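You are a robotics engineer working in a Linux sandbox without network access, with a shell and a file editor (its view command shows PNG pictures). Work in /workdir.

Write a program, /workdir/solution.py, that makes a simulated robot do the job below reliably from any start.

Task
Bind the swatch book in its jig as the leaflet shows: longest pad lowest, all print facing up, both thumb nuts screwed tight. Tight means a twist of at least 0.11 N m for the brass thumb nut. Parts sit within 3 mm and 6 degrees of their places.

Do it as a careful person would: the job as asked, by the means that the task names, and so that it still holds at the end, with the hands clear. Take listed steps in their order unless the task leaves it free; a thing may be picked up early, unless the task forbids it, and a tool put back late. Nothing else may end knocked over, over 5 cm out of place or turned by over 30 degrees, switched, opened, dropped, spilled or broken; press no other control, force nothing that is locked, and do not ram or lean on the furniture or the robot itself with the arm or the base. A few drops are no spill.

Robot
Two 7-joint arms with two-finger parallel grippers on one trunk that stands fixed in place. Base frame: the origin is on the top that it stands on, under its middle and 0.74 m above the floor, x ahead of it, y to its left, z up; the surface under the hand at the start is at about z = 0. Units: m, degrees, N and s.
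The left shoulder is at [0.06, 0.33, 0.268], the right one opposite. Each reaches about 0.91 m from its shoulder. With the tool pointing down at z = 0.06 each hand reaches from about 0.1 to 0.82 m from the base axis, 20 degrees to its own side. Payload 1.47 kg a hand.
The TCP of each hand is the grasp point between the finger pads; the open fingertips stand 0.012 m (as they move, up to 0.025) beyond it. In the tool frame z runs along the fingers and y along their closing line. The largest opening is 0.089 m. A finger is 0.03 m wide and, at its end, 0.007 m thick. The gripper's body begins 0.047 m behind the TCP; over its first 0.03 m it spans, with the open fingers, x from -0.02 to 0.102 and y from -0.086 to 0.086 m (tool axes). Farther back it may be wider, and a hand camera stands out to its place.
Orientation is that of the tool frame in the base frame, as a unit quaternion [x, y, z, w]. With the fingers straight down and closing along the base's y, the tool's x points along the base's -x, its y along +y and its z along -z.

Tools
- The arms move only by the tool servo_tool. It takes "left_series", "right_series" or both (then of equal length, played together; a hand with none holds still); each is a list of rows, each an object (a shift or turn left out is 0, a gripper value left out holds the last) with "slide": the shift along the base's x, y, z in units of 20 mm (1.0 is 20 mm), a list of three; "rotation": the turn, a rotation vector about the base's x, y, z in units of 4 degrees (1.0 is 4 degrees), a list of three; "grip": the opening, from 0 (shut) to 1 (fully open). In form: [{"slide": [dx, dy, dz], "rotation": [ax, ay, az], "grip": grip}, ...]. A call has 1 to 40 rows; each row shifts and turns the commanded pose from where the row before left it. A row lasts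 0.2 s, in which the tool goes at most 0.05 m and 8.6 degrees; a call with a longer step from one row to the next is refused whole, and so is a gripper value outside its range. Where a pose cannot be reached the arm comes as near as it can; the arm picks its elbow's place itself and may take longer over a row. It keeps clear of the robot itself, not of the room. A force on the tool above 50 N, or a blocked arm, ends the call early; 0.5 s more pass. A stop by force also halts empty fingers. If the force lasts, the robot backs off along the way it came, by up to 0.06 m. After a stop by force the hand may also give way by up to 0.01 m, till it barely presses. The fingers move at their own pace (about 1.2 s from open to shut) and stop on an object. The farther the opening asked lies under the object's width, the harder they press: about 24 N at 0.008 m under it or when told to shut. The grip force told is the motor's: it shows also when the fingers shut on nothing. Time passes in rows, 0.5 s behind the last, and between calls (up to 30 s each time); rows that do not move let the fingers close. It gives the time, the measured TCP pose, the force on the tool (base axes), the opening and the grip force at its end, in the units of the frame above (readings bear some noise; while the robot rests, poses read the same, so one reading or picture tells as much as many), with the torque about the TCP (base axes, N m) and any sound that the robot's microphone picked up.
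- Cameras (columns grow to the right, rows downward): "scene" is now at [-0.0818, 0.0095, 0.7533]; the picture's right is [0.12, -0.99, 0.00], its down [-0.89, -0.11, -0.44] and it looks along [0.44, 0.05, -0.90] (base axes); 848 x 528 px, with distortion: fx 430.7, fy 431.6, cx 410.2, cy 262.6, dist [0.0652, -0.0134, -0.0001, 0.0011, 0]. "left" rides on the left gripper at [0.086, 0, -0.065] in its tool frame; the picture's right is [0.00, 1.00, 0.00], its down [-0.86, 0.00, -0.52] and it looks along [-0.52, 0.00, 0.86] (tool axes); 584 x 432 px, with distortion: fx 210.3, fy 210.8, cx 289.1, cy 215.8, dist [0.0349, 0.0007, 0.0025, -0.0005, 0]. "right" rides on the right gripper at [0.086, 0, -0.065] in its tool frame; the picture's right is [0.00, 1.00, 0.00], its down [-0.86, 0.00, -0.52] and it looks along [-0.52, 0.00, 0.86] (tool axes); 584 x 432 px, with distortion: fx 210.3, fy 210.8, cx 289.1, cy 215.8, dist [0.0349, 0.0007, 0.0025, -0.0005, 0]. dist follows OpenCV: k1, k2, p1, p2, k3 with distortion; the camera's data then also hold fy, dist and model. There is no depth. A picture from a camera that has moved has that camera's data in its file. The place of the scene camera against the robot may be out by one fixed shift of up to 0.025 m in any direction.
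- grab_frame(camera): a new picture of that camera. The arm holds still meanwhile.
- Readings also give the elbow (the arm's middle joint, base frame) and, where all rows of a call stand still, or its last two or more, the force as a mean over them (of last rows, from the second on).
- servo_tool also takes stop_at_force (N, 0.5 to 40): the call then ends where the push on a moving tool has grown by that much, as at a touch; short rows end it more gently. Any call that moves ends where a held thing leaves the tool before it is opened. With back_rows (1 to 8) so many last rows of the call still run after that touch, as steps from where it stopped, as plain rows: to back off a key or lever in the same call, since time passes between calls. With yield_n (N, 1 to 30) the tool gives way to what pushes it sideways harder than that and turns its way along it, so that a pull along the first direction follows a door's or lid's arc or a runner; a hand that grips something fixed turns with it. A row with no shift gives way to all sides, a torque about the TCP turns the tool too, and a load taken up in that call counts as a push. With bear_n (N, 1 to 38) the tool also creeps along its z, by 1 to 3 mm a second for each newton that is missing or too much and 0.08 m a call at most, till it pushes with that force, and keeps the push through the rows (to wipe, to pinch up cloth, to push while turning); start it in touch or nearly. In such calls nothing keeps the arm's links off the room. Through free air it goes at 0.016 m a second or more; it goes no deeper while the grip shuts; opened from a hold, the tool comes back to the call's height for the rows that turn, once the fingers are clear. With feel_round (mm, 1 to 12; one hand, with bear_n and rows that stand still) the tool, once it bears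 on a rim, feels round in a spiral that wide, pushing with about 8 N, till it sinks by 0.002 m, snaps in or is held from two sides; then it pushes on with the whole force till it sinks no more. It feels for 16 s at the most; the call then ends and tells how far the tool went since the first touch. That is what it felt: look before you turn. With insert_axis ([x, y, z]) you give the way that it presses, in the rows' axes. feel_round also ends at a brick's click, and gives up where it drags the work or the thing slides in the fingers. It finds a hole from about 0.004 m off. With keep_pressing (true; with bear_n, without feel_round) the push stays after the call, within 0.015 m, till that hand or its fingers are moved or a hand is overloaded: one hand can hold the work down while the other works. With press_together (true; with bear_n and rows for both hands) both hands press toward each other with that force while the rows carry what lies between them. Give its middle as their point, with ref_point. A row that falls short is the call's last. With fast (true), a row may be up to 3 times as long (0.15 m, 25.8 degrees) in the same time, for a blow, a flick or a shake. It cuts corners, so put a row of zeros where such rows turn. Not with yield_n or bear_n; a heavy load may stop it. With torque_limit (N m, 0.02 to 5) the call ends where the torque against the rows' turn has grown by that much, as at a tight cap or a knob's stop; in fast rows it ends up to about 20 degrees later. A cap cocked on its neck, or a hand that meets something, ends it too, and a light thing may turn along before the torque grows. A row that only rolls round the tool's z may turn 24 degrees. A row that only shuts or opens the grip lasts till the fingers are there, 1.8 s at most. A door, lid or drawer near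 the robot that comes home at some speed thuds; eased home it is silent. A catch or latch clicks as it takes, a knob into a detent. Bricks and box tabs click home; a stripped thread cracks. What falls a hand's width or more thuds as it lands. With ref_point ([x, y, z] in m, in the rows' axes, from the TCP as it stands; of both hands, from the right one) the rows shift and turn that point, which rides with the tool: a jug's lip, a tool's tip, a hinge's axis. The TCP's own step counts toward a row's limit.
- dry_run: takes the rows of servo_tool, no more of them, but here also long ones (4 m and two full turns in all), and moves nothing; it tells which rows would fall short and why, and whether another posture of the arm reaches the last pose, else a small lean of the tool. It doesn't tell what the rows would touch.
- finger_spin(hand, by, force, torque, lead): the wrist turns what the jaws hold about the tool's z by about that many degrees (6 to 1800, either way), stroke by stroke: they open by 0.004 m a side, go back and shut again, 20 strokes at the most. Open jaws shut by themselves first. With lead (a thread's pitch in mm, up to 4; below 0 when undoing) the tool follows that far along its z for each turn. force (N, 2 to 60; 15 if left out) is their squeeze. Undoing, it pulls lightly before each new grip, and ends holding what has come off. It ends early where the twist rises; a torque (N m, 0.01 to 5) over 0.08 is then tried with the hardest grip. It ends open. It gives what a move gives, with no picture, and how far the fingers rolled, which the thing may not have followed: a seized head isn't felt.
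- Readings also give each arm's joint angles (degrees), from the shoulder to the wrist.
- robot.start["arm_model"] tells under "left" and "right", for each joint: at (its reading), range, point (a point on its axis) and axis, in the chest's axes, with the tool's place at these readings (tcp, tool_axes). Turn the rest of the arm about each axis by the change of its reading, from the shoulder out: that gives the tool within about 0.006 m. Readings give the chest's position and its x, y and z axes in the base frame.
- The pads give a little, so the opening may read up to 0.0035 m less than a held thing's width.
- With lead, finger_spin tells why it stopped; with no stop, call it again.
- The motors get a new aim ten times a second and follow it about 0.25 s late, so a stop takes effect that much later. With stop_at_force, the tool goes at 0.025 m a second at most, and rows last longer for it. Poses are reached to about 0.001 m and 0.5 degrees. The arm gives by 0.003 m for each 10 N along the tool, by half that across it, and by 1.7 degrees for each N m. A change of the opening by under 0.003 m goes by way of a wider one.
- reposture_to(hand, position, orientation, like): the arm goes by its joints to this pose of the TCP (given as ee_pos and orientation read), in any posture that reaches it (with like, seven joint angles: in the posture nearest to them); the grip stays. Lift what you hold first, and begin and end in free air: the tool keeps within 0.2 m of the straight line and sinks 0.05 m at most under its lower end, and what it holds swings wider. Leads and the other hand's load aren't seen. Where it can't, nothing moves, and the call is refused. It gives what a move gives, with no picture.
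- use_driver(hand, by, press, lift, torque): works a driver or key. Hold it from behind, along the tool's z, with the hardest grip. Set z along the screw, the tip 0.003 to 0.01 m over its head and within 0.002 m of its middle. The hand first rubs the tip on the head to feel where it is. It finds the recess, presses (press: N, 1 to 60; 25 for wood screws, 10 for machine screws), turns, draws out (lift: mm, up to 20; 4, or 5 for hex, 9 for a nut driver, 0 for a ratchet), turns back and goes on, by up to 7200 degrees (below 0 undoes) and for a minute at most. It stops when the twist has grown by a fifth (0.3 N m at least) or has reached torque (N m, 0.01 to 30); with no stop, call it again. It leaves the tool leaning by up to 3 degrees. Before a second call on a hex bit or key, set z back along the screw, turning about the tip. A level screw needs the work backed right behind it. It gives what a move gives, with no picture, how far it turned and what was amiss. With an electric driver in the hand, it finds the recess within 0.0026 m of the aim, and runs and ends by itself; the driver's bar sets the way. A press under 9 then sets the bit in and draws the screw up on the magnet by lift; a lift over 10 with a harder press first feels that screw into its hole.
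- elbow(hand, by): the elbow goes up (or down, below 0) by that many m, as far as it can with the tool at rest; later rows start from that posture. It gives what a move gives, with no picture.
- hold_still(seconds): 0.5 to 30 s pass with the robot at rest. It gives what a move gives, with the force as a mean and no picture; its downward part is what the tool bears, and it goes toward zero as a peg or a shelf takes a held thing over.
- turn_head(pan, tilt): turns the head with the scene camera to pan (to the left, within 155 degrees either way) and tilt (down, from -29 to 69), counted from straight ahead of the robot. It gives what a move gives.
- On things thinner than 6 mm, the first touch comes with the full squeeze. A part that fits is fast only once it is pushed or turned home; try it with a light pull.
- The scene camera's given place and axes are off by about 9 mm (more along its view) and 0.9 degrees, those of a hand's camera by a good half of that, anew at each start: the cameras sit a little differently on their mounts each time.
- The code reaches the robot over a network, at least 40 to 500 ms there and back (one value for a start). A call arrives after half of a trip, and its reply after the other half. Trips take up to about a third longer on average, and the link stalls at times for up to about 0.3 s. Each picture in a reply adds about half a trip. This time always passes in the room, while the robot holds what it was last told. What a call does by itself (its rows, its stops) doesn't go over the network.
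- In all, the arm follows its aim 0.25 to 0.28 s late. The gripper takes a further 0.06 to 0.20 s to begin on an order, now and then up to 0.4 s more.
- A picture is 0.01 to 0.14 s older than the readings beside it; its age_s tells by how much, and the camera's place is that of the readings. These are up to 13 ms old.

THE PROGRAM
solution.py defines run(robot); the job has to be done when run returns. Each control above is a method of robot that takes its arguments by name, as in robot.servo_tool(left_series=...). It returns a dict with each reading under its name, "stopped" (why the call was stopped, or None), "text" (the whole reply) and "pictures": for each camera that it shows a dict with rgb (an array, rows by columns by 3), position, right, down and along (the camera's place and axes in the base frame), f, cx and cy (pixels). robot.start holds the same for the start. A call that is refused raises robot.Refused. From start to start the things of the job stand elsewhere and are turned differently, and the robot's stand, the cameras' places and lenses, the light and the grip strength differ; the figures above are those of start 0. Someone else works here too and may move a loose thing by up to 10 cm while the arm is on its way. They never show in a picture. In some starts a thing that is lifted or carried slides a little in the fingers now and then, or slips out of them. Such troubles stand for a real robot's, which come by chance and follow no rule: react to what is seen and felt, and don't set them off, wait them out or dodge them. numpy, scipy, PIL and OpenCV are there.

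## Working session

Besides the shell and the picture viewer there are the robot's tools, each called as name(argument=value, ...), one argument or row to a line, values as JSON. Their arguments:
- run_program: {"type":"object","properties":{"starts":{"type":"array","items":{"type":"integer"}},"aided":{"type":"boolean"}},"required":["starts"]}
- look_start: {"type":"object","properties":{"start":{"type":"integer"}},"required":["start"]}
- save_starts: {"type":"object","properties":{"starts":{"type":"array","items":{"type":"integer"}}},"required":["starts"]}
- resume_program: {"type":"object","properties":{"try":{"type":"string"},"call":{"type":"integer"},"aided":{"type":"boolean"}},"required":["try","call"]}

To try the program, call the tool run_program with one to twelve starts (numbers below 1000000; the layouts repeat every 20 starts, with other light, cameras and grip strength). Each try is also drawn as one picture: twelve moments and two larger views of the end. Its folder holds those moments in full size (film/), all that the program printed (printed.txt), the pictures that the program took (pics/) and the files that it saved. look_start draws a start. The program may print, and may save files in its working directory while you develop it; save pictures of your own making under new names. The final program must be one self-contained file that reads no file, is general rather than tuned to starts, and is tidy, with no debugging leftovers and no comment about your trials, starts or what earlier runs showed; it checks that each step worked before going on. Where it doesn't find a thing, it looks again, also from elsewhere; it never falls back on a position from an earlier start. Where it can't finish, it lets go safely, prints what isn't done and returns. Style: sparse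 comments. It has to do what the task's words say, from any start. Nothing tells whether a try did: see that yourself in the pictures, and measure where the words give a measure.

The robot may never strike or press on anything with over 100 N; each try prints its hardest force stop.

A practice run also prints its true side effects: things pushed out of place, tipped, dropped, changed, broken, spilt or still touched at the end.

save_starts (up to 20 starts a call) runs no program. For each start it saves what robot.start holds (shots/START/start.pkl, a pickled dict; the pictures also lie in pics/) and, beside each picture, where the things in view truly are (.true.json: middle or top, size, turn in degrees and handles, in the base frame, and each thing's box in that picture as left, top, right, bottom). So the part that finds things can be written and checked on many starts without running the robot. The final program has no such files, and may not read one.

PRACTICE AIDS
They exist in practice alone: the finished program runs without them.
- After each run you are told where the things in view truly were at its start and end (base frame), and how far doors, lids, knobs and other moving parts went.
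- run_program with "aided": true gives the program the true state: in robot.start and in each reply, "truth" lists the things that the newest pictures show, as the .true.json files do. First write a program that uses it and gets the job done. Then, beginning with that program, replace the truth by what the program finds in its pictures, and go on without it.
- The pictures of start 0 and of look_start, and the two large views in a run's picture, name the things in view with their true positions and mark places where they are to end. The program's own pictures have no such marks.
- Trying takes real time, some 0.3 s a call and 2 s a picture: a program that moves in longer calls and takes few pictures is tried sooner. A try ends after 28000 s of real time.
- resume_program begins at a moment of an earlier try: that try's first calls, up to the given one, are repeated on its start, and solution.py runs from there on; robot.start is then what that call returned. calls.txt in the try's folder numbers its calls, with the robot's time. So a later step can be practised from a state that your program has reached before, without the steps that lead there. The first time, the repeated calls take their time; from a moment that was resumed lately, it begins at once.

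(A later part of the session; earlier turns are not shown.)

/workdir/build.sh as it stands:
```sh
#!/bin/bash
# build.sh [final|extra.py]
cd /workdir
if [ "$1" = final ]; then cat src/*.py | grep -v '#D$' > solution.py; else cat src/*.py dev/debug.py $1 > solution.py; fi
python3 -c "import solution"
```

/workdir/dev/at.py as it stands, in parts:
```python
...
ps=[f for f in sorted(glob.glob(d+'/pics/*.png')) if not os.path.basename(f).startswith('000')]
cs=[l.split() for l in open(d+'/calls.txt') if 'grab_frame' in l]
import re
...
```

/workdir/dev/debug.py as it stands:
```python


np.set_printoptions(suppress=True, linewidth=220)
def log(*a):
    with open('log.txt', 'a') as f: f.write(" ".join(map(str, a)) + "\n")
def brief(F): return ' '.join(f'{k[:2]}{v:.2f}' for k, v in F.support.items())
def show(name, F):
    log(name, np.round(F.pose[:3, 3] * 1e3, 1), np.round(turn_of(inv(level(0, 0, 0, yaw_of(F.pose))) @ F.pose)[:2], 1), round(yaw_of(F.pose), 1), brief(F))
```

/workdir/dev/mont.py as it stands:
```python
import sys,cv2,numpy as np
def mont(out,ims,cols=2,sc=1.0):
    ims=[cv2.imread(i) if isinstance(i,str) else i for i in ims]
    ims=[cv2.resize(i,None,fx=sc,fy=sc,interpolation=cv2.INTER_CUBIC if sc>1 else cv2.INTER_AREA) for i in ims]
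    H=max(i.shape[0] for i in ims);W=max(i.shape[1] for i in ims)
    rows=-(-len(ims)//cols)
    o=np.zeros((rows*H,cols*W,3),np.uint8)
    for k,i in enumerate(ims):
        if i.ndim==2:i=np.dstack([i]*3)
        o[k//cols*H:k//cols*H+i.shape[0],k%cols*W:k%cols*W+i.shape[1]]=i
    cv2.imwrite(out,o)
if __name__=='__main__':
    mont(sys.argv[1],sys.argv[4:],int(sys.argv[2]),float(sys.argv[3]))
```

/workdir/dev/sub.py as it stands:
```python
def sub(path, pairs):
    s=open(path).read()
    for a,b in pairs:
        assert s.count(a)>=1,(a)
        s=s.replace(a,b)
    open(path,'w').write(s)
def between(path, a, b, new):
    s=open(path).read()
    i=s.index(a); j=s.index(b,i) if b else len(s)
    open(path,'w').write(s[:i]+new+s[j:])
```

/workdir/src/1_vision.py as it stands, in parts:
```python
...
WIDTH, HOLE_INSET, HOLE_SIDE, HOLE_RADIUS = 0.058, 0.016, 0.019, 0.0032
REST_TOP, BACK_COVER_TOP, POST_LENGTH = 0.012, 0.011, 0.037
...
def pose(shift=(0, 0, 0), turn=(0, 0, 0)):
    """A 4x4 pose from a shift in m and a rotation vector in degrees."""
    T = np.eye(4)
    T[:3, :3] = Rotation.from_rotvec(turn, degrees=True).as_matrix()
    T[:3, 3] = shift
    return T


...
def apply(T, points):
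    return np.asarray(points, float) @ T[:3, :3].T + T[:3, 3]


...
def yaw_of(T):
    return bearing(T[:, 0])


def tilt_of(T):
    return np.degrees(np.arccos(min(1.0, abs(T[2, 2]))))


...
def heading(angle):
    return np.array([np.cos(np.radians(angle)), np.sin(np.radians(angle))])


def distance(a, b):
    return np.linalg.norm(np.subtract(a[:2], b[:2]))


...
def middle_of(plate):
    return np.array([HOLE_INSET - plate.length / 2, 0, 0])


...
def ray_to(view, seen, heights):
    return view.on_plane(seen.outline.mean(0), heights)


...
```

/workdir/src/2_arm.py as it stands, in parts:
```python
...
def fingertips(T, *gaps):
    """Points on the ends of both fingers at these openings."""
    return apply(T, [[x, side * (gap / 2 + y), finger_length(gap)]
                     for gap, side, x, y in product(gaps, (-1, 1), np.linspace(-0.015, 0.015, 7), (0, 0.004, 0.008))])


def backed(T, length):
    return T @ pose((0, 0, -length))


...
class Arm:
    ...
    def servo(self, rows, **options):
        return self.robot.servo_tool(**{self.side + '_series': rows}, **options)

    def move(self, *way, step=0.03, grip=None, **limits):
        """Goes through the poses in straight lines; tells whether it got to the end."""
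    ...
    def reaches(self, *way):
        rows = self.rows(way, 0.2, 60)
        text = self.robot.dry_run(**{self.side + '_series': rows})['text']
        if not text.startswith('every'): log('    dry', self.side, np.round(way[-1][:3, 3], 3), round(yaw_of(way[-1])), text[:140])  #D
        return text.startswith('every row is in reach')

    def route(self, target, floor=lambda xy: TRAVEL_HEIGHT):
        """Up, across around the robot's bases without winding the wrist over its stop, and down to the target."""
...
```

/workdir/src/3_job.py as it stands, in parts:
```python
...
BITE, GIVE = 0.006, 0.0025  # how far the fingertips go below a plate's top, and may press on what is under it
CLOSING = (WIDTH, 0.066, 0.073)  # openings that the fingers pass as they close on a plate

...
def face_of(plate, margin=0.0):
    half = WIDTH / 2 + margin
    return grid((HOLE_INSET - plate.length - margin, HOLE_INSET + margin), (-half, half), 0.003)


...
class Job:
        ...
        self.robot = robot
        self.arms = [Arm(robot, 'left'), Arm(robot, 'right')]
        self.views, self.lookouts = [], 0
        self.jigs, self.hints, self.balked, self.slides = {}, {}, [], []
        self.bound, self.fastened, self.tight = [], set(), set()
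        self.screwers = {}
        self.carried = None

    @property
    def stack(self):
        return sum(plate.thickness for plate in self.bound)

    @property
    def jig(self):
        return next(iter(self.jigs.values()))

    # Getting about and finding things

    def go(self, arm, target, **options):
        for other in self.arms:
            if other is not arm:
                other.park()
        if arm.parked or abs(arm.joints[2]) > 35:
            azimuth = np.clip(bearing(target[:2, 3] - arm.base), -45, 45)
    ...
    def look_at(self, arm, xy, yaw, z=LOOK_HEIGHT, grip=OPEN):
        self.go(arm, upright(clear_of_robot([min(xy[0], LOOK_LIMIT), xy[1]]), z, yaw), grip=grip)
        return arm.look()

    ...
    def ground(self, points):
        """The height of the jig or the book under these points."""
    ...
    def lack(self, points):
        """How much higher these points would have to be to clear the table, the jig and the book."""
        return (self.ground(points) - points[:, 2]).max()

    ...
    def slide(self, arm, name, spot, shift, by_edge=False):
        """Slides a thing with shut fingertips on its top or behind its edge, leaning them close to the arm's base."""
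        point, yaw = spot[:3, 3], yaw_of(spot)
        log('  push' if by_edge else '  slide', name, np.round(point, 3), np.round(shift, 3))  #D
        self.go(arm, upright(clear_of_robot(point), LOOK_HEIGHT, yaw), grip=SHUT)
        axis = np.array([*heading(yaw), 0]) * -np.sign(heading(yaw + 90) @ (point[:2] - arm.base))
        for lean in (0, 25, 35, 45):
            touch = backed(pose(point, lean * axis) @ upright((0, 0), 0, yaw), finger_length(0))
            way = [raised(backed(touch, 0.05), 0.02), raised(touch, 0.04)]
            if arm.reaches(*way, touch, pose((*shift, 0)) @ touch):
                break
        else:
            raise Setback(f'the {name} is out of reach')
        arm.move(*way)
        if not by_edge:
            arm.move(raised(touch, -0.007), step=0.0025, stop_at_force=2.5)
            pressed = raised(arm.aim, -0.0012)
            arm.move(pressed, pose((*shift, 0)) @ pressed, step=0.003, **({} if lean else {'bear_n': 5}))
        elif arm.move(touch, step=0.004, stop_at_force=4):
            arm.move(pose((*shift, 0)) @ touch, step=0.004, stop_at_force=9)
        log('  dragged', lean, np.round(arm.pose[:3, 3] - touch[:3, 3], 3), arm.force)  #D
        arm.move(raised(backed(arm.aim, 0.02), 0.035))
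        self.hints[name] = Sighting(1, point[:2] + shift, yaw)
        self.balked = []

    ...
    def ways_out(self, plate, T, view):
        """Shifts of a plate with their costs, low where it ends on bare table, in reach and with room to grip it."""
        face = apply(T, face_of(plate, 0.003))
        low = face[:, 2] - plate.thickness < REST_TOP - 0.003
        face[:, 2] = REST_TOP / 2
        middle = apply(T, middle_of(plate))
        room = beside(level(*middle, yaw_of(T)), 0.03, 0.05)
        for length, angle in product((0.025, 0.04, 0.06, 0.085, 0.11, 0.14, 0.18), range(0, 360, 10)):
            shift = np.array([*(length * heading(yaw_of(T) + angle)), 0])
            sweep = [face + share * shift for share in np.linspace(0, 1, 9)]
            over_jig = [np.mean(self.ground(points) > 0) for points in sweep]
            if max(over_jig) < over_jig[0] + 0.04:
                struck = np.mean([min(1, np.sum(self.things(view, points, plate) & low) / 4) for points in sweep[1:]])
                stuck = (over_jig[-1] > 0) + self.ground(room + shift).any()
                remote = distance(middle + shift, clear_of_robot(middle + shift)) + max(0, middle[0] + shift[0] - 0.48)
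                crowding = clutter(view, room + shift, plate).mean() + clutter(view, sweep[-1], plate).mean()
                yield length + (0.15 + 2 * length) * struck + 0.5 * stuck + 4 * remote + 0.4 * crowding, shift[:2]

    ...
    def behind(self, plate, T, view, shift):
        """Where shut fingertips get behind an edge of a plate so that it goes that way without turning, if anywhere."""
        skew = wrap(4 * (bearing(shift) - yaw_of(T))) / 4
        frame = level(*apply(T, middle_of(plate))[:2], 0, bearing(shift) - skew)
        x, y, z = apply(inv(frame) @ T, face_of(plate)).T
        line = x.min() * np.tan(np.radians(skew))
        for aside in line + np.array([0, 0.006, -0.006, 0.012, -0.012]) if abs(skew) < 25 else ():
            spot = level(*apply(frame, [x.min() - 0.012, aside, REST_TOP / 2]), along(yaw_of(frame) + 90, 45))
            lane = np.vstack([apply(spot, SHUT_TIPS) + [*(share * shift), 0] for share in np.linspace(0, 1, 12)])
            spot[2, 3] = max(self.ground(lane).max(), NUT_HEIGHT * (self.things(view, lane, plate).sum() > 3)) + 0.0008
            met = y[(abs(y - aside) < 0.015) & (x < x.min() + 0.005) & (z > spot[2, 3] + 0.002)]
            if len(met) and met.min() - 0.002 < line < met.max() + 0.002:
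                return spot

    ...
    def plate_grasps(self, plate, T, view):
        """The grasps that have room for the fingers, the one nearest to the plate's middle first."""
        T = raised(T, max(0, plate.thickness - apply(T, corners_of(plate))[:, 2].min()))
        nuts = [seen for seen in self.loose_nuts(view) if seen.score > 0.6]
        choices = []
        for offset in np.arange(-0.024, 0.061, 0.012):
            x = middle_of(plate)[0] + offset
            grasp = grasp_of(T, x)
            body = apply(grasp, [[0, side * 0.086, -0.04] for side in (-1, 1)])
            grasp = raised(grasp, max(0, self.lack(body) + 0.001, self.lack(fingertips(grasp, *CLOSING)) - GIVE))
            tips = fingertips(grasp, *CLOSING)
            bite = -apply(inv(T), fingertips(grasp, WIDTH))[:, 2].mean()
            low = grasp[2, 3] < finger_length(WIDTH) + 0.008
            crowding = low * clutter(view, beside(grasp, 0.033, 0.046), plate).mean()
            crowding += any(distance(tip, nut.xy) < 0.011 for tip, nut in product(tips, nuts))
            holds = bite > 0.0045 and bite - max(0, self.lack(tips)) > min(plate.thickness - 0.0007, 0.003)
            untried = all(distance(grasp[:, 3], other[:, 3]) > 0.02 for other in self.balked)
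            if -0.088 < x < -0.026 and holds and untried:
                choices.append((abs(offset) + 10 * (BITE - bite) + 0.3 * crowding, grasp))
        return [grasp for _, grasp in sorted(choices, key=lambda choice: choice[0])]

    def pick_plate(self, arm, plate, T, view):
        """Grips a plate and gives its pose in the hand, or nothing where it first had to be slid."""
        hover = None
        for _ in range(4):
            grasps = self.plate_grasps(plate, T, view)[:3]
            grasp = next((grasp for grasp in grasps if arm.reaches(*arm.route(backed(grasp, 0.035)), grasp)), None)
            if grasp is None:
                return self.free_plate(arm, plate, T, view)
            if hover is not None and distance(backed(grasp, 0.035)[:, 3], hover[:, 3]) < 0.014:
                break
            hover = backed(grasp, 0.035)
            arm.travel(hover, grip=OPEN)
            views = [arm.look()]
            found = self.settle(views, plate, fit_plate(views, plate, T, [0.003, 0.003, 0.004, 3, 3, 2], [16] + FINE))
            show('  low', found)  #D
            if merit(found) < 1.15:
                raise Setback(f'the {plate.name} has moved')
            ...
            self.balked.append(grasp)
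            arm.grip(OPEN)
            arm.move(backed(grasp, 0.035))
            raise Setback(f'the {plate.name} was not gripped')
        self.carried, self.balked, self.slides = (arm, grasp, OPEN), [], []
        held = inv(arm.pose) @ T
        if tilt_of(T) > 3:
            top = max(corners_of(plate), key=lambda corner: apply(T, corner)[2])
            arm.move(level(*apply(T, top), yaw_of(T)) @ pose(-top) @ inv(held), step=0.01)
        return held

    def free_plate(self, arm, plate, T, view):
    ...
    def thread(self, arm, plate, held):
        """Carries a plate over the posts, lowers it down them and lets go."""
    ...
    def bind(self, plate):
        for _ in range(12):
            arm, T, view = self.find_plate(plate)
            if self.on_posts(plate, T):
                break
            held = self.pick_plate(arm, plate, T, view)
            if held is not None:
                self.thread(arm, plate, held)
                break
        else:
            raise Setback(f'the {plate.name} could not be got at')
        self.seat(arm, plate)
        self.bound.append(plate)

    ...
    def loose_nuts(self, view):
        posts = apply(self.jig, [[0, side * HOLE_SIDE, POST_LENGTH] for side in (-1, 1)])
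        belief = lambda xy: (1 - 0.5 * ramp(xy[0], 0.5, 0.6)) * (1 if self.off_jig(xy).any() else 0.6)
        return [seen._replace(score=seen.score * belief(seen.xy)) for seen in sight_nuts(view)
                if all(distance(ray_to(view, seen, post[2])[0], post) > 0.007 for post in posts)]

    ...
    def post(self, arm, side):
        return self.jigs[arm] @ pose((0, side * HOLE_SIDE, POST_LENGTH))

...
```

```bash
cd /workdir; grep -n -B14 -A8 "above\|50 N\|too hard\|overload" runs/038_start23/log.txt | cut -c1-220 | head -70; echo; sed -n '/DROP green pad 0/,$p' runs/038_start10/log.txt | cut -c1-200 | head -90
```

```text
18-DROP purple pad 0 calls [(array([-92.,   3.,  22.]), -85.0, 11, [0.011, 0.054])]
19-SETBACK 
20-purple pad lap 0 1 [0.268 0.069] 95
21-  hover1 [302.1 149.8  50.7] [ -1.4 -10.5] 94.5 he0.94 ho1.00 si0.80
22-  hover2 [302.1 149.7  51.1] [ -0.5 -10.4] 94.5 he0.89 ho0.96 si0.85
23-  low [302.2 149.7  50.8] [ -0.8 -10.5] 94.6 he1.00 ho1.00 si0.95
24-  grip [ 0.3 -0.1  0.6] 0.0578 [ 0.4 -0.5  1. ]
25-DROP purple pad 1 calls [(array([-103.,   86.,   -9.]), -90.0, 0, [0.0, 0.005])]
26-SETBACK 
27-purple pad lap 0 1 [0.22  0.042] 94
28-  hover1 [225.5 141.2   3. ] [-1.8  1.2] 90.1 he1.00 ho0.78 si0.93
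29-   flat [225.6 140.8   4.5] [-0.  0.] 90.2 he1.00 ho0.72 si0.90
30-  cost 0.1
31-  push purple pad [0.244 0.169 0.001] [-0.015 -0.084]
32:    left 154.5 [0.2423 0.1618 0.0256] [-0.2  0.1  0.6] ['stopped in row 4 (left hand): the force on the tool passed its limit at 50 N (the readings are from after the ']
33-  dragged 0 [-0.001 -0.007  0.   ] [-0.2  0.1  0.6]
34-purple pad lap 0 1 [ 0.211 -0.029] 90
35-  hover1 [225.2 -37.5   5.9] [ 0.2 -0.5] -90.3 he0.72 ho0.55 si0.98
36-   flat [225.4 -38.4   4.5] [0. 0.] -90.2 he0.78 ho0.55 si0.96
37-  hover2 [224.9 -37.4   6.6] [ 5.1 -0.1] -90.2 he0.36 ho0.54 si0.99
38-   flat [225.  -38.7   4.5] [0. 0.] -90.2 he0.89 ho0.55 si0.85
39-  cost 0.16
40-  slide purple pad [0.227 0.047 0.005] [-0.014 -0.038]

DROP green pad 0 calls [(array([ 43., -16.,  22.]), -94.0, 22, [0.0, 0.066])]
SETBACK 
green pad lap 0 1 [0.349 0.152] 90
  hover1 [329.1 215.8  10. ] [-2.8 22.1] 86.0 he0.39 ho0.88 si0.98
  hover2 [329.2 216.   11.1] [-3.5 21.9] 86.0 he0.50 ho0.76 si0.96
  low [329.4 215.8  10.5] [-3.1 21.9] 86.0 he0.94 ho0.82 si0.92
  grip [ 0.1  0.7 -1.8] 0.0535 [-0.6  0.5  3.5]
SETBACK the green pad was not gripped
green pad lap 0 1 [0.325 0.154] 86
  hover1 [333.9 215.8  10.2] [-1.6 21.2] 85.9 he0.50 ho0.97 si0.85
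  hover2 [333.8 216.2  12. ] [-4.2 21.6] 85.7 he0.56 ho0.78 si0.92
  low [333.6 215.3  10.9] [-4.8 21.8] 85.7 he0.67 ho0.62 si0.92
  grip [-0.1  0.4  0.9] 0.0511 [0.4 0.1 0.5]
SETBACK the green pad was not gripped
green pad lap 0 1 [0.329 0.154] 86
  hover1 [334.3 216.6  10.2] [-0.5 21.3] 87.9 he0.56 ho0.97 si0.98
  hover2 [334.3 217.1  10.9] [-2.2 21.9] 87.8 he0.69 ho0.88 si0.94
  cost 0.24
  push green pad [0.291 0.157 0.012] [ 0.11  -0.004]
    left 358.8 [0.2907 0.1579 0.0367] [-0.2  0.4  0.6] ['stopped in row 11 (left hand): the force on the tool changed by as much as was asked; the commanded pose now l']
  dragged 0 [-0.     0.001  0.   ] [-0.2  0.4  0.6]
green pad lap 0 1 [0.442 0.151] 88
  hover1 [321.2 221.9  15. ] [-37.9   9.9] 84.6 he0.89 ho0.93 si0.97
  hover1 [327.2 222.3  26.7] [-40.2   9.4] 83.9 he0.83 ho0.97 si0.78
  hover2 [327.1 222.1  25.5] [-38.9   9.9] 84.5 he0.92 ho1.00 si0.82
    dry left [0.311 0.16  0.05 ] 84 left hand would fall short: row 3, 4, 5 (row 3: joint 4, 7 at its end (1 is at the shoulder); short by 0.009 m and 9.0 degrees; no clear pos
    dry left [0.31  0.148 0.052] 84 left hand would fall short: row 3, 4, 5 (row 3: joint 4, 7 at its end (1 is at the shoulder); short by 0.008 m and 8.0 degrees; no clear pos
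    dry left [0.312 0.171 0.047] 84 left hand would fall short: row 3, 4, 5 (row 3: joint 4 at its end (1 is at the shoulder); short by 0.009 m and 11.0 degrees; no clear postu
  cost 0.13
  push green pad [0.355 0.153 0.012] [-0.109  0.011]
    left 373.0 [0.356  0.1519 0.0702] [-0.4 -0.2  2.8] ['stopped in row 3 (left hand): the force on the tool changed by as much as was asked; the commanded pose now li']
  dragged 0 [ 0.001 -0.001  0.034] [-0.4 -0.2  2.8]
green pad lap 0 1 [0.211 0.167] 84
  hover1 [333.1  66.3  28.2] [29.2  1. ] -85.9 he0.33 ho0.42 si0.67
  hover1 [327.1 221.9  25.5] [-39.8   9.3] 83.9 he1.00 ho0.93 si0.78
  hover2 [327.  221.9  23.8] [-38.8   9.8] 84.4 he1.00 ho1.00 si0.84
    dry left [0.311 0.159 0.049] 84 left hand would fall short: row 3, 4, 5 (row 3: joint 4, 7 at its end (1 is at the shoulder); short by 0.011 m and 9.0 degrees; no clear pos
    dry left [0.31  0.148 0.051] 84 left hand would fall short: row 3, 4, 5 (row 3: joint 4, 7 at its end (1 is at the shoulder); short by 0.009 m and 8.0 degrees; no clear pos
    dry left [0.312 0.171 0.047] 84 left hand would fall short: row 3, 4, 5 (row 3: joint 4, 7 at its end (1 is at the shoulder); short by 0.011 m and 10.0 degrees; no clear po
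  cost 0.27
  push green pad [0.356 0.161 0.021] [-0.136 -0.035]
    left 389.6 [0.3556 0.161  0.0684] [-0.1  0.   1.4] ['stopped in row 6 (left hand): the force on the tool changed by as much as was asked; the commanded pose now li']
  dragged 0 [-0.    -0.     0.023] [-0.1  0.   1.4]
green pad lap 0 1 [0.185 0.122] 84
  hover1 [334.1  67.5  32.2] [25.3  1.1] -83.9 he0.28 ho0.60 si0.61
  hover1 [327.  221.7  26.7] [-40.4   8.7] 83.9 he0.83 ho0.80 si0.82
  hover2 [327.  221.9  24.3] [-38.7   9.9] 84.4 he0.94 ho1.00 si0.80
    dry left [0.311 0.159 0.049] 84 left hand would fall short: row 3, 4, 5 (row 3: joint 4, 7 at its end (1 is at the shoulder); short by 0.01 m and 9.0 degrees; no clear post
    dry left [0.31  0.148 0.051] 84 left hand would fall short: row 3, 4, 5 (row 3: joint 4, 7 at its end (1 is at the shoulder); short by 0.008 m and 8.0 degrees; no clear pos
    dry left [0.312 0.171 0.047] 84 left hand would fall short: row 3, 4, 5 (row 3: joint 4 at its end (1 is at the shoulder); short by 0.011 m and 10.0 degrees; no clear postu
  cost 0.12
  push green pad [0.355 0.153 0.012] [-0.109  0.011]
    left 407.9 [0.3554 0.1541 0.0699] [0.2 1.  1.2] ['stopped in row 4 (left hand): the force on the tool changed by as much as was asked; the commanded pose now li']
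  dragged 0 [0.    0.001 0.034] [0.2 1.  1.2]
green pad lap 0 1 [0.211 0.167] 84
  hover1 [316.3 224.7  36.4] [-61.1   8.8] 84.9 he0.39 ho0.47 si0.88
  hover1 [326.9 221.6  26.4] [-40.    9.2] 83.9 he1.00 ho0.97 si0.72
  hover2 [326.9 221.8  24.4] [-38.7   9.9] 84.4 he1.00 ho1.00 si0.81
    dry left [0.311 0.159 0.049] 84 left hand would fall short: row 3, 4, 5 (row 3: joint 4 at its end (1 is at the shoulder); short by 0.014 m and 14.0 degrees; no clear postu
    dry left [0.312 0.171 0.047] 84 left hand would fall short: row 3, 4, 5 (row 3: joint 4 at its end (1 is at the shoulder); short by 0.016 m and 15.0 degrees; no clear postu
    dry left [0.31  0.148 0.051] 84 left hand would fall short: row 3, 4, 5 (row 3: joint 4, 7 at its end (1 is at the shoulder); short by 0.008 m and 8.0 degrees; no clear pos
  cost 0.17
  push green pad [0.286 0.16  0.012] [ 0.109 -0.011]
  dragged 0 [ 0.109 -0.012  0.001] [-0.5  0.4 -0.1]
green pad lap 0 1 [0.43  0.145] 84
  hover1 [339.8 101.2  40.7] [-10.3  -7.2] -169.2 he0.33 ho0.47 si0.88
  hover2 [485.4 121.9  13.2] [-8.8  5.8] 11.9 he0.11 ho0.20 si0.73
  hover1 [337.9 117.2  30.8] [-53.1   8.8] -176.0 he0.33 ho0.57 si0.25
  hover2 [334.1  92.8   9.9] [-31.7  -6.6] -169.3 he0.11 ho0.35 si0.72
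  hover1 [348.4 111.5   8.6] [13.6 -3.8] -171.6 he0.61 ho0.82 si0.43
  hover2 [351.  112.   10.6] [24.6 -5.7] -170.0 he0.64 ho0.47 si0.50
  hover1 [457.4 130.5  30.4] [-39.7  -3.1] 7.5 he0.22 ho0.50 si0.25
  hover2 [365.8  96.8  13. ] [-18.4  -7.2] -169.2 he0.19 ho0.29 si0.72
green pad lap 0 0.79 [0.304 0.285] 98
green pad lap 1 0.48 [0.425 0.123] 13
  hover1 [321.7 105.9   4.2] [-10.5  -5.8] -171.2 he0.22 ho0.57 si0.40
  hover2 [336.3  92.9  11.5] [-28.9  -6.9] -169.3 he0.28 ho0.28 si0.70
  hover1 [464.1 126.7  -2.1] [ 5.2 17.7] 10.1 he0.22 ho0.40 si0.38
  hover2 [330.3 113.9  32.6] [44.4 -2. ] -171.3 he0.42 ho0.28 si0.47
  hover1 [341.2 110.2   0. ] [ 4.2 -1. ] -171.8 he0.33 ho0.68 si0.38
  hover2 [344.3 109.6   2.2] [16.8 -4.9] -170.1 he0.64 ho0.62 si0.45
  hover1 [457.6 126.8  22.7] [-26.5  -0.3] 8.2 he0.06 ho0.47 si0.32
  hover2 [359.9  95.9  14.1] [-17.7  -7.3] -169.4 he0.25 ho0.26 si0.72
green pad lap 2 0.45 [0.419 0.089] 20
  hover1 [316.4 113.9  25.9] [41.  -4.6] -171.4 he0.33 ho0.40 si0.35
  hover2 [343.7  97.    2.1] [-46.6  -1.9] -167.7 he0.22 ho0.36 si0.57
  hover1 [332.8 112.9  13.7] [-44.7   1.9] -173.1 he0.28 ho0.45 si0.37
  hover2 [331.6 109.6   7.5] [-42.4   7.1] -172.2 he0.22 ho0.46 si0.32
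  hover1 [344.3 111.7   2. ] [15.6 -6. ] -171.2 he0.44 ho0.78 si0.50
  hover2 [349.7 106.4  37.8] [-44.8  -3. ] -167.8 he0.28 ho0.66 si0.57
```

View /workdir/runs/038_start10/film.png

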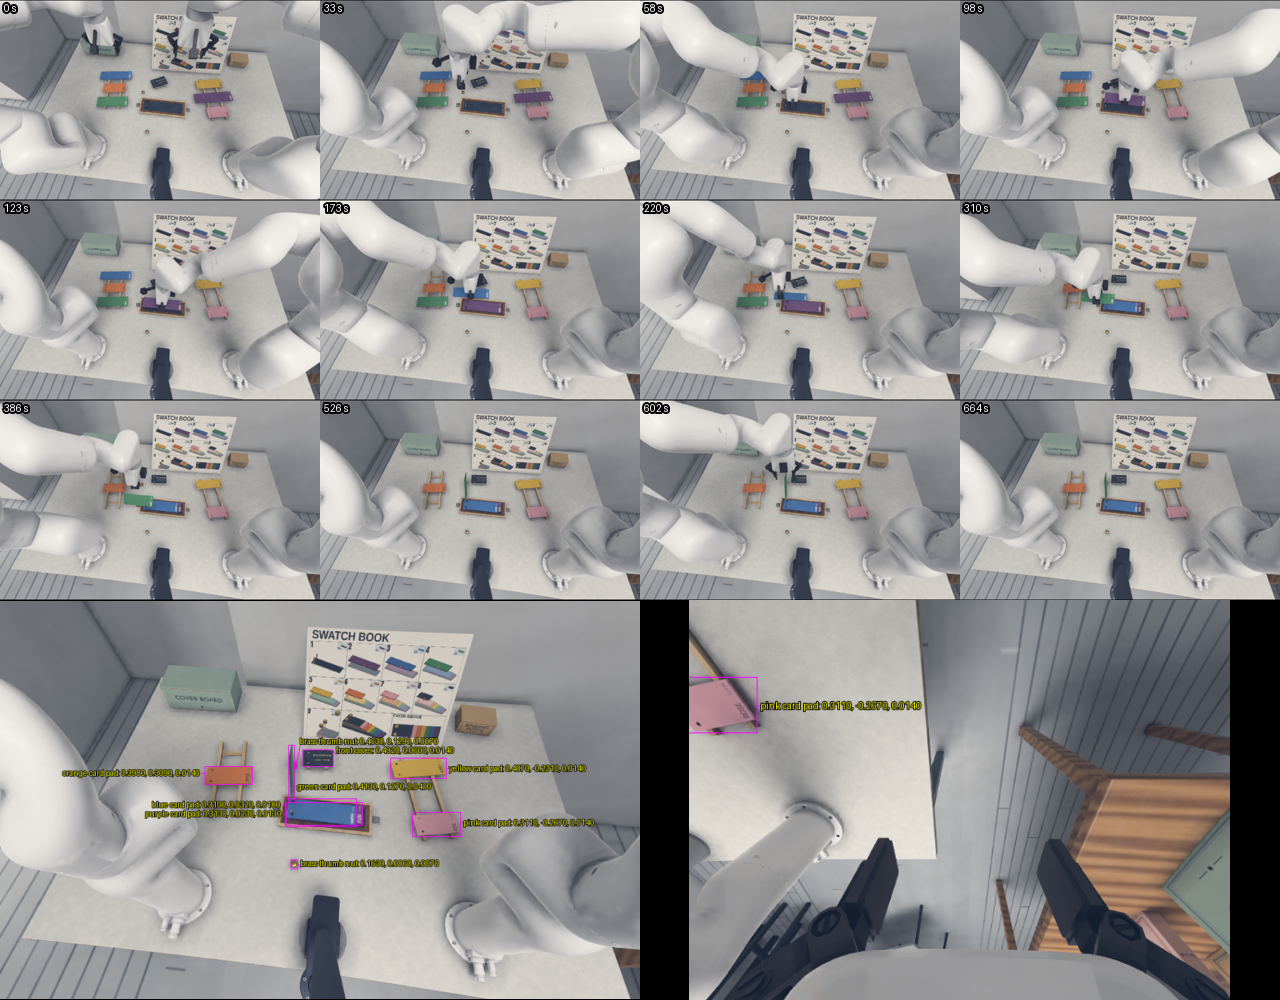

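```bash
cd /workdir; cat dev/at.py; awk '$2>300 && $2<425' runs/038_start10/calls.txt | tr '\n' ';' | sed 's/servo_tool/s/g; s/grab_frame/GRAB/g; s/dry_run/d/g; s/ s / /g' | cut -c1-2500; ls runs/038_start10/pics | head -5
```

```text
# at.py run out t1 t2 ... : the pictures taken first after these robot times
import sys,glob,os
sys.path.insert(0,'/workdir/dev')
from mont import mont
d=sys.argv[1]
ps=[f for f in sorted(glob.glob(d+'/pics/*.png')) if not os.path.basename(f).startswith('000')]
cs=[l.split() for l in open(d+'/calls.txt') if 'grab_frame' in l]
import re
ts=[float(re.search(r'([\d.]+) ?s',' '.join(c))[1]) for c in cs]
out=[]
for t in sys.argv[3:]:
    k=0
    if '+' in t: t,k=t.split('+')
    i=next(i for i,x in enumerate(ts) if x>=float(t))+int(k); out.append(ps[i]); print(ps[i],cs[i][:3])
mont('v/a.png',out,int(sys.argv[2]),1.0 if len(out)<5 else 0.75)
220 300.9 s;221 301.0 GRAB;222 301.4 d;223 302.7 s;224 304.5 s;225 306.3 s;226 307.4 s;227 310.4 s;228 311.7 s;229 312.9 s;230 313.1 GRAB;231 314.3 s;232 314.4 GRAB;233 316.3 s;234 316.4 GRAB;235 317.6 d;236 319.8 s;237 319.9 GRAB;238 320.3 d;239 321.5 s;240 323.4 s;241 324.9 s;242 326.1 s;243 327.4 s;244 328.4 s;245 329.9 s;246 330.0 GRAB;247 332.0 s;248 332.2 GRAB;249 336.5 d;250 338.4 s;251 338.5 GRAB;252 338.9 d;253 340.1 s;254 342.0 s;255 343.6 s;256 344.7 s;257 345.9 s;258 347.0 s;259 348.5 s;260 348.6 GRAB;261 350.4 s;262 350.6 GRAB;263 354.4 s;264 354.5 d;265 355.8 s;266 358.8 s;267 360.1 s;268 362.0 s;269 362.1 GRAB;270 364.5 s;271 364.7 GRAB;272 366.5 s;273 366.7 GRAB;274 367.9 d;275 368.0 d;276 368.2 d;277 370.3 s;278 370.5 d;279 371.7 s;280 373.0 s;281 374.3 s;282 376.0 s;283 376.1 GRAB;284 379.6 s;285 379.8 GRAB;286 381.8 s;287 381.9 GRAB;288 383.3 d;289 383.5 d;290 383.6 d;291 386.4 s;292 386.6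 d;293 387.8 s;294 389.6 s;295 390.9 s;296 392.8 s;297 392.9 GRAB;298 395.9 s;299 396.0 GRAB;300 399.7 s;301 399.8 GRAB;302 401.3 d;303 401.4 d;304 401.6 d;305 405.1 s;306 405.2 d;307 406.4 s;308 407.9 s;309 409.1 s;310 410.9 s;311 411.0 GRAB;312 415.0 s;313 415.2 GRAB;314 418.9 s;315 420.4 reposture_to;316 422.0 s;317 422.1 GRAB;318 423.6 d;319 423.7 d;320 423.8 d;
000_left.json
000_left.png
000_right.json
000_right.png
000_scene.json
```

```bash
cd /workdir; python3 dev/at.py runs/038_start10 2 319.8 338.4 364.6 366.6
```

```text
runs/038_start10/pics/272_left.png ['237', '319.9', 's']
runs/038_start10/pics/287_left.png ['251', '338.5', 's']
runs/038_start10/pics/309_left.png ['271', '364.7', 's']
runs/038_start10/pics/311_left.png ['273', '366.7', 's']
```

View /workdir/v/a.png

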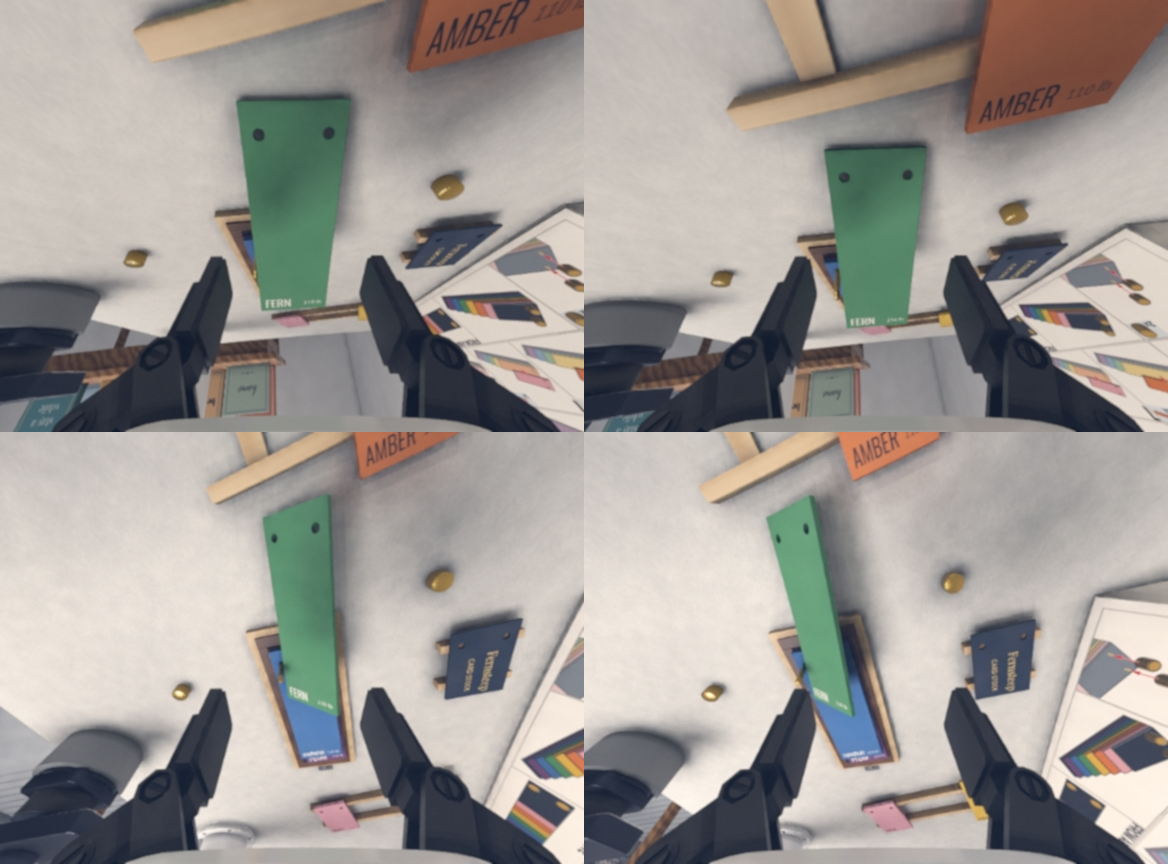

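```bash
cd /workdir; cat dev/mkres.py; python3 - <<'E'
import sys; sys.path.insert(0,'dev')
from sub import *
sub('src/3_job.py', [
# posts in the way
('''        face = apply(T, face_of(plate, 0.003))
        low = face[:, 2] - plate.thickness < REST_TOP - 0.003
''','''        face, inner = apply(T, face_of(plate, 0.003)), apply(T, face_of(plate, -0.002))
        low = face[:, 2] - plate.thickness < REST_TOP - 0.003
        to_posts = (self.post_tips[:, None] - inner[inner[:, 2] < self.post_tips[0, 2] - 0.002]).reshape(-1, 3)[:, :2]
'''),
('''                stuck = (over_jig[-1] > 0) + self.ground(room + shift).any()
''','''                ahead, aside = (to_posts @ heading(yaw_of(T) + angle + turn) for turn in (0, 90))
                caught = np.any((ahead > 0) & (ahead < length) & (abs(aside) < 0.003))
                stuck = int(over_jig[-1] > 0 or self.ground(room + shift).any()) + 2 * caught
'''),
('''    @property
    def jig(self):
        return next(iter(self.jigs.values()))
''','''    @property
    def jig(self):
        return next(iter(self.jigs.values()))

    @property
    def post_tips(self):
        return apply(self.jig, [[0, side * HOLE_SIDE, POST_LENGTH] for side in (-1, 1)])
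'''),
('''        posts = apply(self.jig, [[0, side * HOLE_SIDE, POST_LENGTH] for side in (-1, 1)])
        belief''','''        belief'''),
("if all(distance(ray_to(view, seen, post[2])[0], post) > 0.007 for post in posts)]","if all(distance(ray_to(view, seen, tip[2])[0], tip) > 0.007 for tip in self.post_tips)]"),
# finger taper
('''        line = x.min() * np.tan(np.radians(skew))
''','''        line = x.min() * np.tan(np.radians(skew))
        start = (x - TAPER * z).min() - 0.011 - plate.thickness * np.sin(np.radians(tilt_of(T)))
'''),
("[x.min() - 0.012, aside, REST_TOP / 2]","[start, aside, REST_TOP / 2]"),
("CLOSING = (WIDTH","TAPER = 0.16  # how much thicker a finger gets, for its length\nCLOSING = (WIDTH"),
("arm.move(pose((*shift, 0)) @ touch, step=0.004, stop_at_force=9)","arm.move(pose((*shift, 0)) @ touch, step=0.003, stop_at_force=9)"),
# deeper bite
('''            bite = -apply(inv(T), fingertips(grasp, WIDTH))[:, 2].mean()
''','''            bite = -apply(inv(T), fingertips(grasp, WIDTH))[:, 2].mean()
            spare = np.clip(-self.lack(tips) - REST_TOP, 0, 0.004) * (tilt_of(T) > 8)
'''),
("choices.append((abs(offset) + 10 * (BITE - bite) + 0.3 * crowding, grasp))","choices.append((abs(offset) + 10 * (BITE - bite) + 0.3 * crowding, backed(grasp, -spare)))"),
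# other hand
('''    def pick_plate(self, arm, plate, T, view):
        """Grips a plate and gives its pose in the hand, or nothing where it first had to be slid."""
        hover = None
        for _ in range(4):
            grasps = self.plate_grasps(plate, T, view)[:3]
            grasp = next((grasp for grasp in grasps if arm.reaches(*arm.route(backed(grasp, 0.035)), grasp)), None)
            if grasp is None:
                return self.free_plate(arm, plate, T, view)
''','''    def grasp_for(self, arm, plate, T, view):
        grasps = self.plate_grasps(plate, T, view)[:3]
        return next((grasp for grasp in grasps if arm.reaches(*arm.route(backed(grasp, 0.035)), grasp)), None)

    def pick_plate(self, nearer, plate, T, view):
        """Grips a plate and gives the hand and the plate's pose in it, or nothing where it first had to be slid."""
        arm, hover = nearer, None
        [farther] = [other for other in self.arms if other is not nearer]
        if tilt_of(T) > 15 and distance(T[:, 3], farther.base) < 0.65 and self.plate_grasps(plate, T, view):
            if self.grasp_for(nearer, plate, T, view) is None:
                arm = farther
                self.look_at(arm, apply(T, middle_of(plate)), yaw_of(T))
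        for _ in range(4):
            grasp = self.grasp_for(arm, plate, T, view)
            if grasp is None:
                return self.free_plate(nearer, plate, T, view)
'''),
('''@ pose(-top) @ inv(held), step=0.01)
        return held
''','''@ pose(-top) @ inv(held), step=0.01)
        return arm, held
'''),
('''            held = self.pick_plate(arm, plate, T, view)
            if held is not None:
                self.thread(arm, plate, held)
''','''            picked = self.pick_plate(arm, plate, T, view)
            if picked:
                arm, held = picked
                self.thread(arm, plate, held)
'''),
])
E
grep -n "stuck" src/3_job.py
```

```text
# mkres.py run nbound x y yaw [stop] : a dev tail that resumes with the state of that run
import sys; sys.path.insert(0,'/workdir/dev')
from util import *
d,n=sys.argv[1],int(sys.argv[2]); x,y,yaw=map(float,sys.argv[3:6]); last=int(sys.argv[6]) if len(sys.argv)>6 else n+1
M,J=runinfo(d)
open('dev/res.py','w').write(f'''

def run(robot):
    job = Job(robot)
    M, J = {dict((k,v.tolist()) for k,v in M.items())}, {dict((k,v.tolist()) for k,v in J.items())}
    for arm in reversed(job.arms):
        arm.mount, job.jigs[arm] = np.array(M[arm.side]), np.array(J[arm.side])
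        arm.parked = arm.pose[2, 3] > 0.28
        log('jig', arm.side, np.round(job.jigs[arm][:3, 3] * 1e3, 2), '[0 0]', round(yaw_of(job.jigs[arm]), 2)); log('  mount', np.round(arm.mount[:3, 3] * 1e3, 2), np.round(turn_of(arm.mount), 2))
    job.bound = PLATES[:{n}]
    job.hints[PLATES[{n}].name] = Sighting(1, np.array([{x}, {y}]), {yaw})
    job.views = [job.arms[0].look()]
    for plate in PLATES[{n}:{last}]:
        try: job.attempt(job.bind, plate, tries=2)
        except Setback: return
''')
412:                stuck = int(over_jig[-1] > 0 or self.ground(room + shift).any()) + 2 * caught
415:                yield length + (0.15 + 2 * length) * struck + 0.5 * stuck + 4 * remote + 0.4 * crowding, shift[:2]
```

```bash
cd /workdir; python3 dev/mkres.py runs/038_start10 2 0.33 0.15 86 && ./build.sh dev/res.py
```

```text
(no output)
```

resume_program(
  try="038_start10",
  call=229,
)

```text
start 10: the program ran to its end; ended at 342 s after 27 calls; force stops 0; side effects: none; picture: runs/039_start10/film.png
truly, at the start (base frame, m): purple card pad middle [0.4, -0.249, 0.014], turned -78.0 degrees; blue card pad middle [0.488, 0.321, 0.014], turned -82.0 degrees; green card pad middle [0.309, 0.297, 0.014], turned -82.0 degrees; yellow card pad middle [0.488, -0.231, 0.014], turned -78.0 degrees; orange card pad middle [0.398, 0.309, 0.014], turned -82.0 degrees; pink card pad middle [0.311, -0.267, 0.014], turned -78.0 degrees; front cover middle [0.47, 0.058, 0.014], turned -62.0 degrees; brass thumb nut middle [0.392, 0.142, 0.007], turned -52.0 degrees; brass thumb nut middle [0.163, 0.086, 0.007], turned 93.0 degrees; card rest middle [0.398, 0.309, 0.006], turned -82.0 degrees; back cover middle [0.31, 0.02, 0.028], turned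 -90.0 degrees; cover rest middle [0.47, 0.058, 0.006], turned -62.0 degrees; cover board carton middle [0.7, 0.46, 0.045], turned -88.0 degrees; leaflet middle [0.669, -0.094, 0.133], turned -89.0 degrees; card rest middle [0.4, -0.249, 0.006], turned -78.0 degrees
truly, at the end (base frame, m): purple card pad middle [0.313, 0.023, 0.013], turned -88.0 degrees; blue card pad middle [0.31, 0.033, 0.018], turned -90.0 degrees; green card pad middle [0.31, 0.042, 0.022], turned -90.0 degrees; yellow card pad middle [0.487, -0.231, 0.014], turned -78.0 degrees; orange card pad middle [0.398, 0.309, 0.014], turned -82.0 degrees; pink card pad middle [0.311, -0.267, 0.014], turned -78.0 degrees; front cover middle [0.492, 0.06, 0.014], turned -85.0 degrees; brass thumb nut middle [0.445, 0.157, 0.007], turned -41.0 degrees; brass thumb nut middle [0.163, 0.086, 0.007], turned 93.0 degrees; back cover middle [0.31, 0.02, 0.028], turned -90.0 degrees; cover rest middle [0.492, 0.06, 0.006], turned -86.0 degrees; card rest middle [0.398, 0.309, 0.006], turned -82.0 degrees; card rest middle [0.4, -0.249, 0.006], turned -78.0 degrees; leaflet middle [0.669, -0.094, 0.133], turned -89.0 degrees
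```

resume_program(
  try="038_start10",
  call=268,
)

```text
start 10: the program ran to its end; ended at 468 s after 67 calls; force stops 0; side effects: none; picture: runs/040_start10/film.png
truly, at the start (base frame, m): purple card pad middle [0.4, -0.249, 0.014], turned -78.0 degrees; blue card pad middle [0.488, 0.321, 0.014], turned -82.0 degrees; green card pad middle [0.309, 0.297, 0.014], turned -82.0 degrees; yellow card pad middle [0.488, -0.231, 0.014], turned -78.0 degrees; orange card pad middle [0.398, 0.309, 0.014], turned -82.0 degrees; pink card pad middle [0.311, -0.267, 0.014], turned -78.0 degrees; front cover middle [0.47, 0.058, 0.014], turned -62.0 degrees; brass thumb nut middle [0.392, 0.142, 0.007], turned -52.0 degrees; brass thumb nut middle [0.163, 0.086, 0.007], turned 93.0 degrees; card rest middle [0.398, 0.309, 0.006], turned -82.0 degrees; back cover middle [0.31, 0.02, 0.028], turned -90.0 degrees; cover rest middle [0.47, 0.058, 0.006], turned -62.0 degrees; cover board carton middle [0.7, 0.46, 0.045], turned -88.0 degrees; leaflet middle [0.669, -0.094, 0.133], turned -89.0 degrees; card rest middle [0.4, -0.249, 0.006], turned -78.0 degrees
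truly, at the end (base frame, m): purple card pad middle [0.313, 0.024, 0.013], turned -88.0 degrees; blue card pad middle [0.311, 0.033, 0.018], turned -90.0 degrees; green card pad middle [0.311, 0.043, 0.022], turned -89.0 degrees; yellow card pad middle [0.487, -0.231, 0.014], turned -78.0 degrees; orange card pad middle [0.398, 0.32, 0.014], turned -88.0 degrees; pink card pad middle [0.311, -0.267, 0.014], turned -78.0 degrees; front cover middle [0.492, 0.06, 0.014], turned -85.0 degrees; brass thumb nut middle [0.445, 0.157, 0.007], turned -41.0 degrees; brass thumb nut middle [0.163, 0.086, 0.007], turned 93.0 degrees; back cover middle [0.311, 0.021, 0.028], turned -90.0 degrees; cover rest middle [0.492, 0.06, 0.006], turned -86.0 degrees; card rest middle [0.398, 0.321, 0.006], turned -88.0 degrees; card rest middle [0.4, -0.249, 0.006], turned -78.0 degrees; leaflet middle [0.669, -0.094, 0.133], turned -89.0 degrees
```

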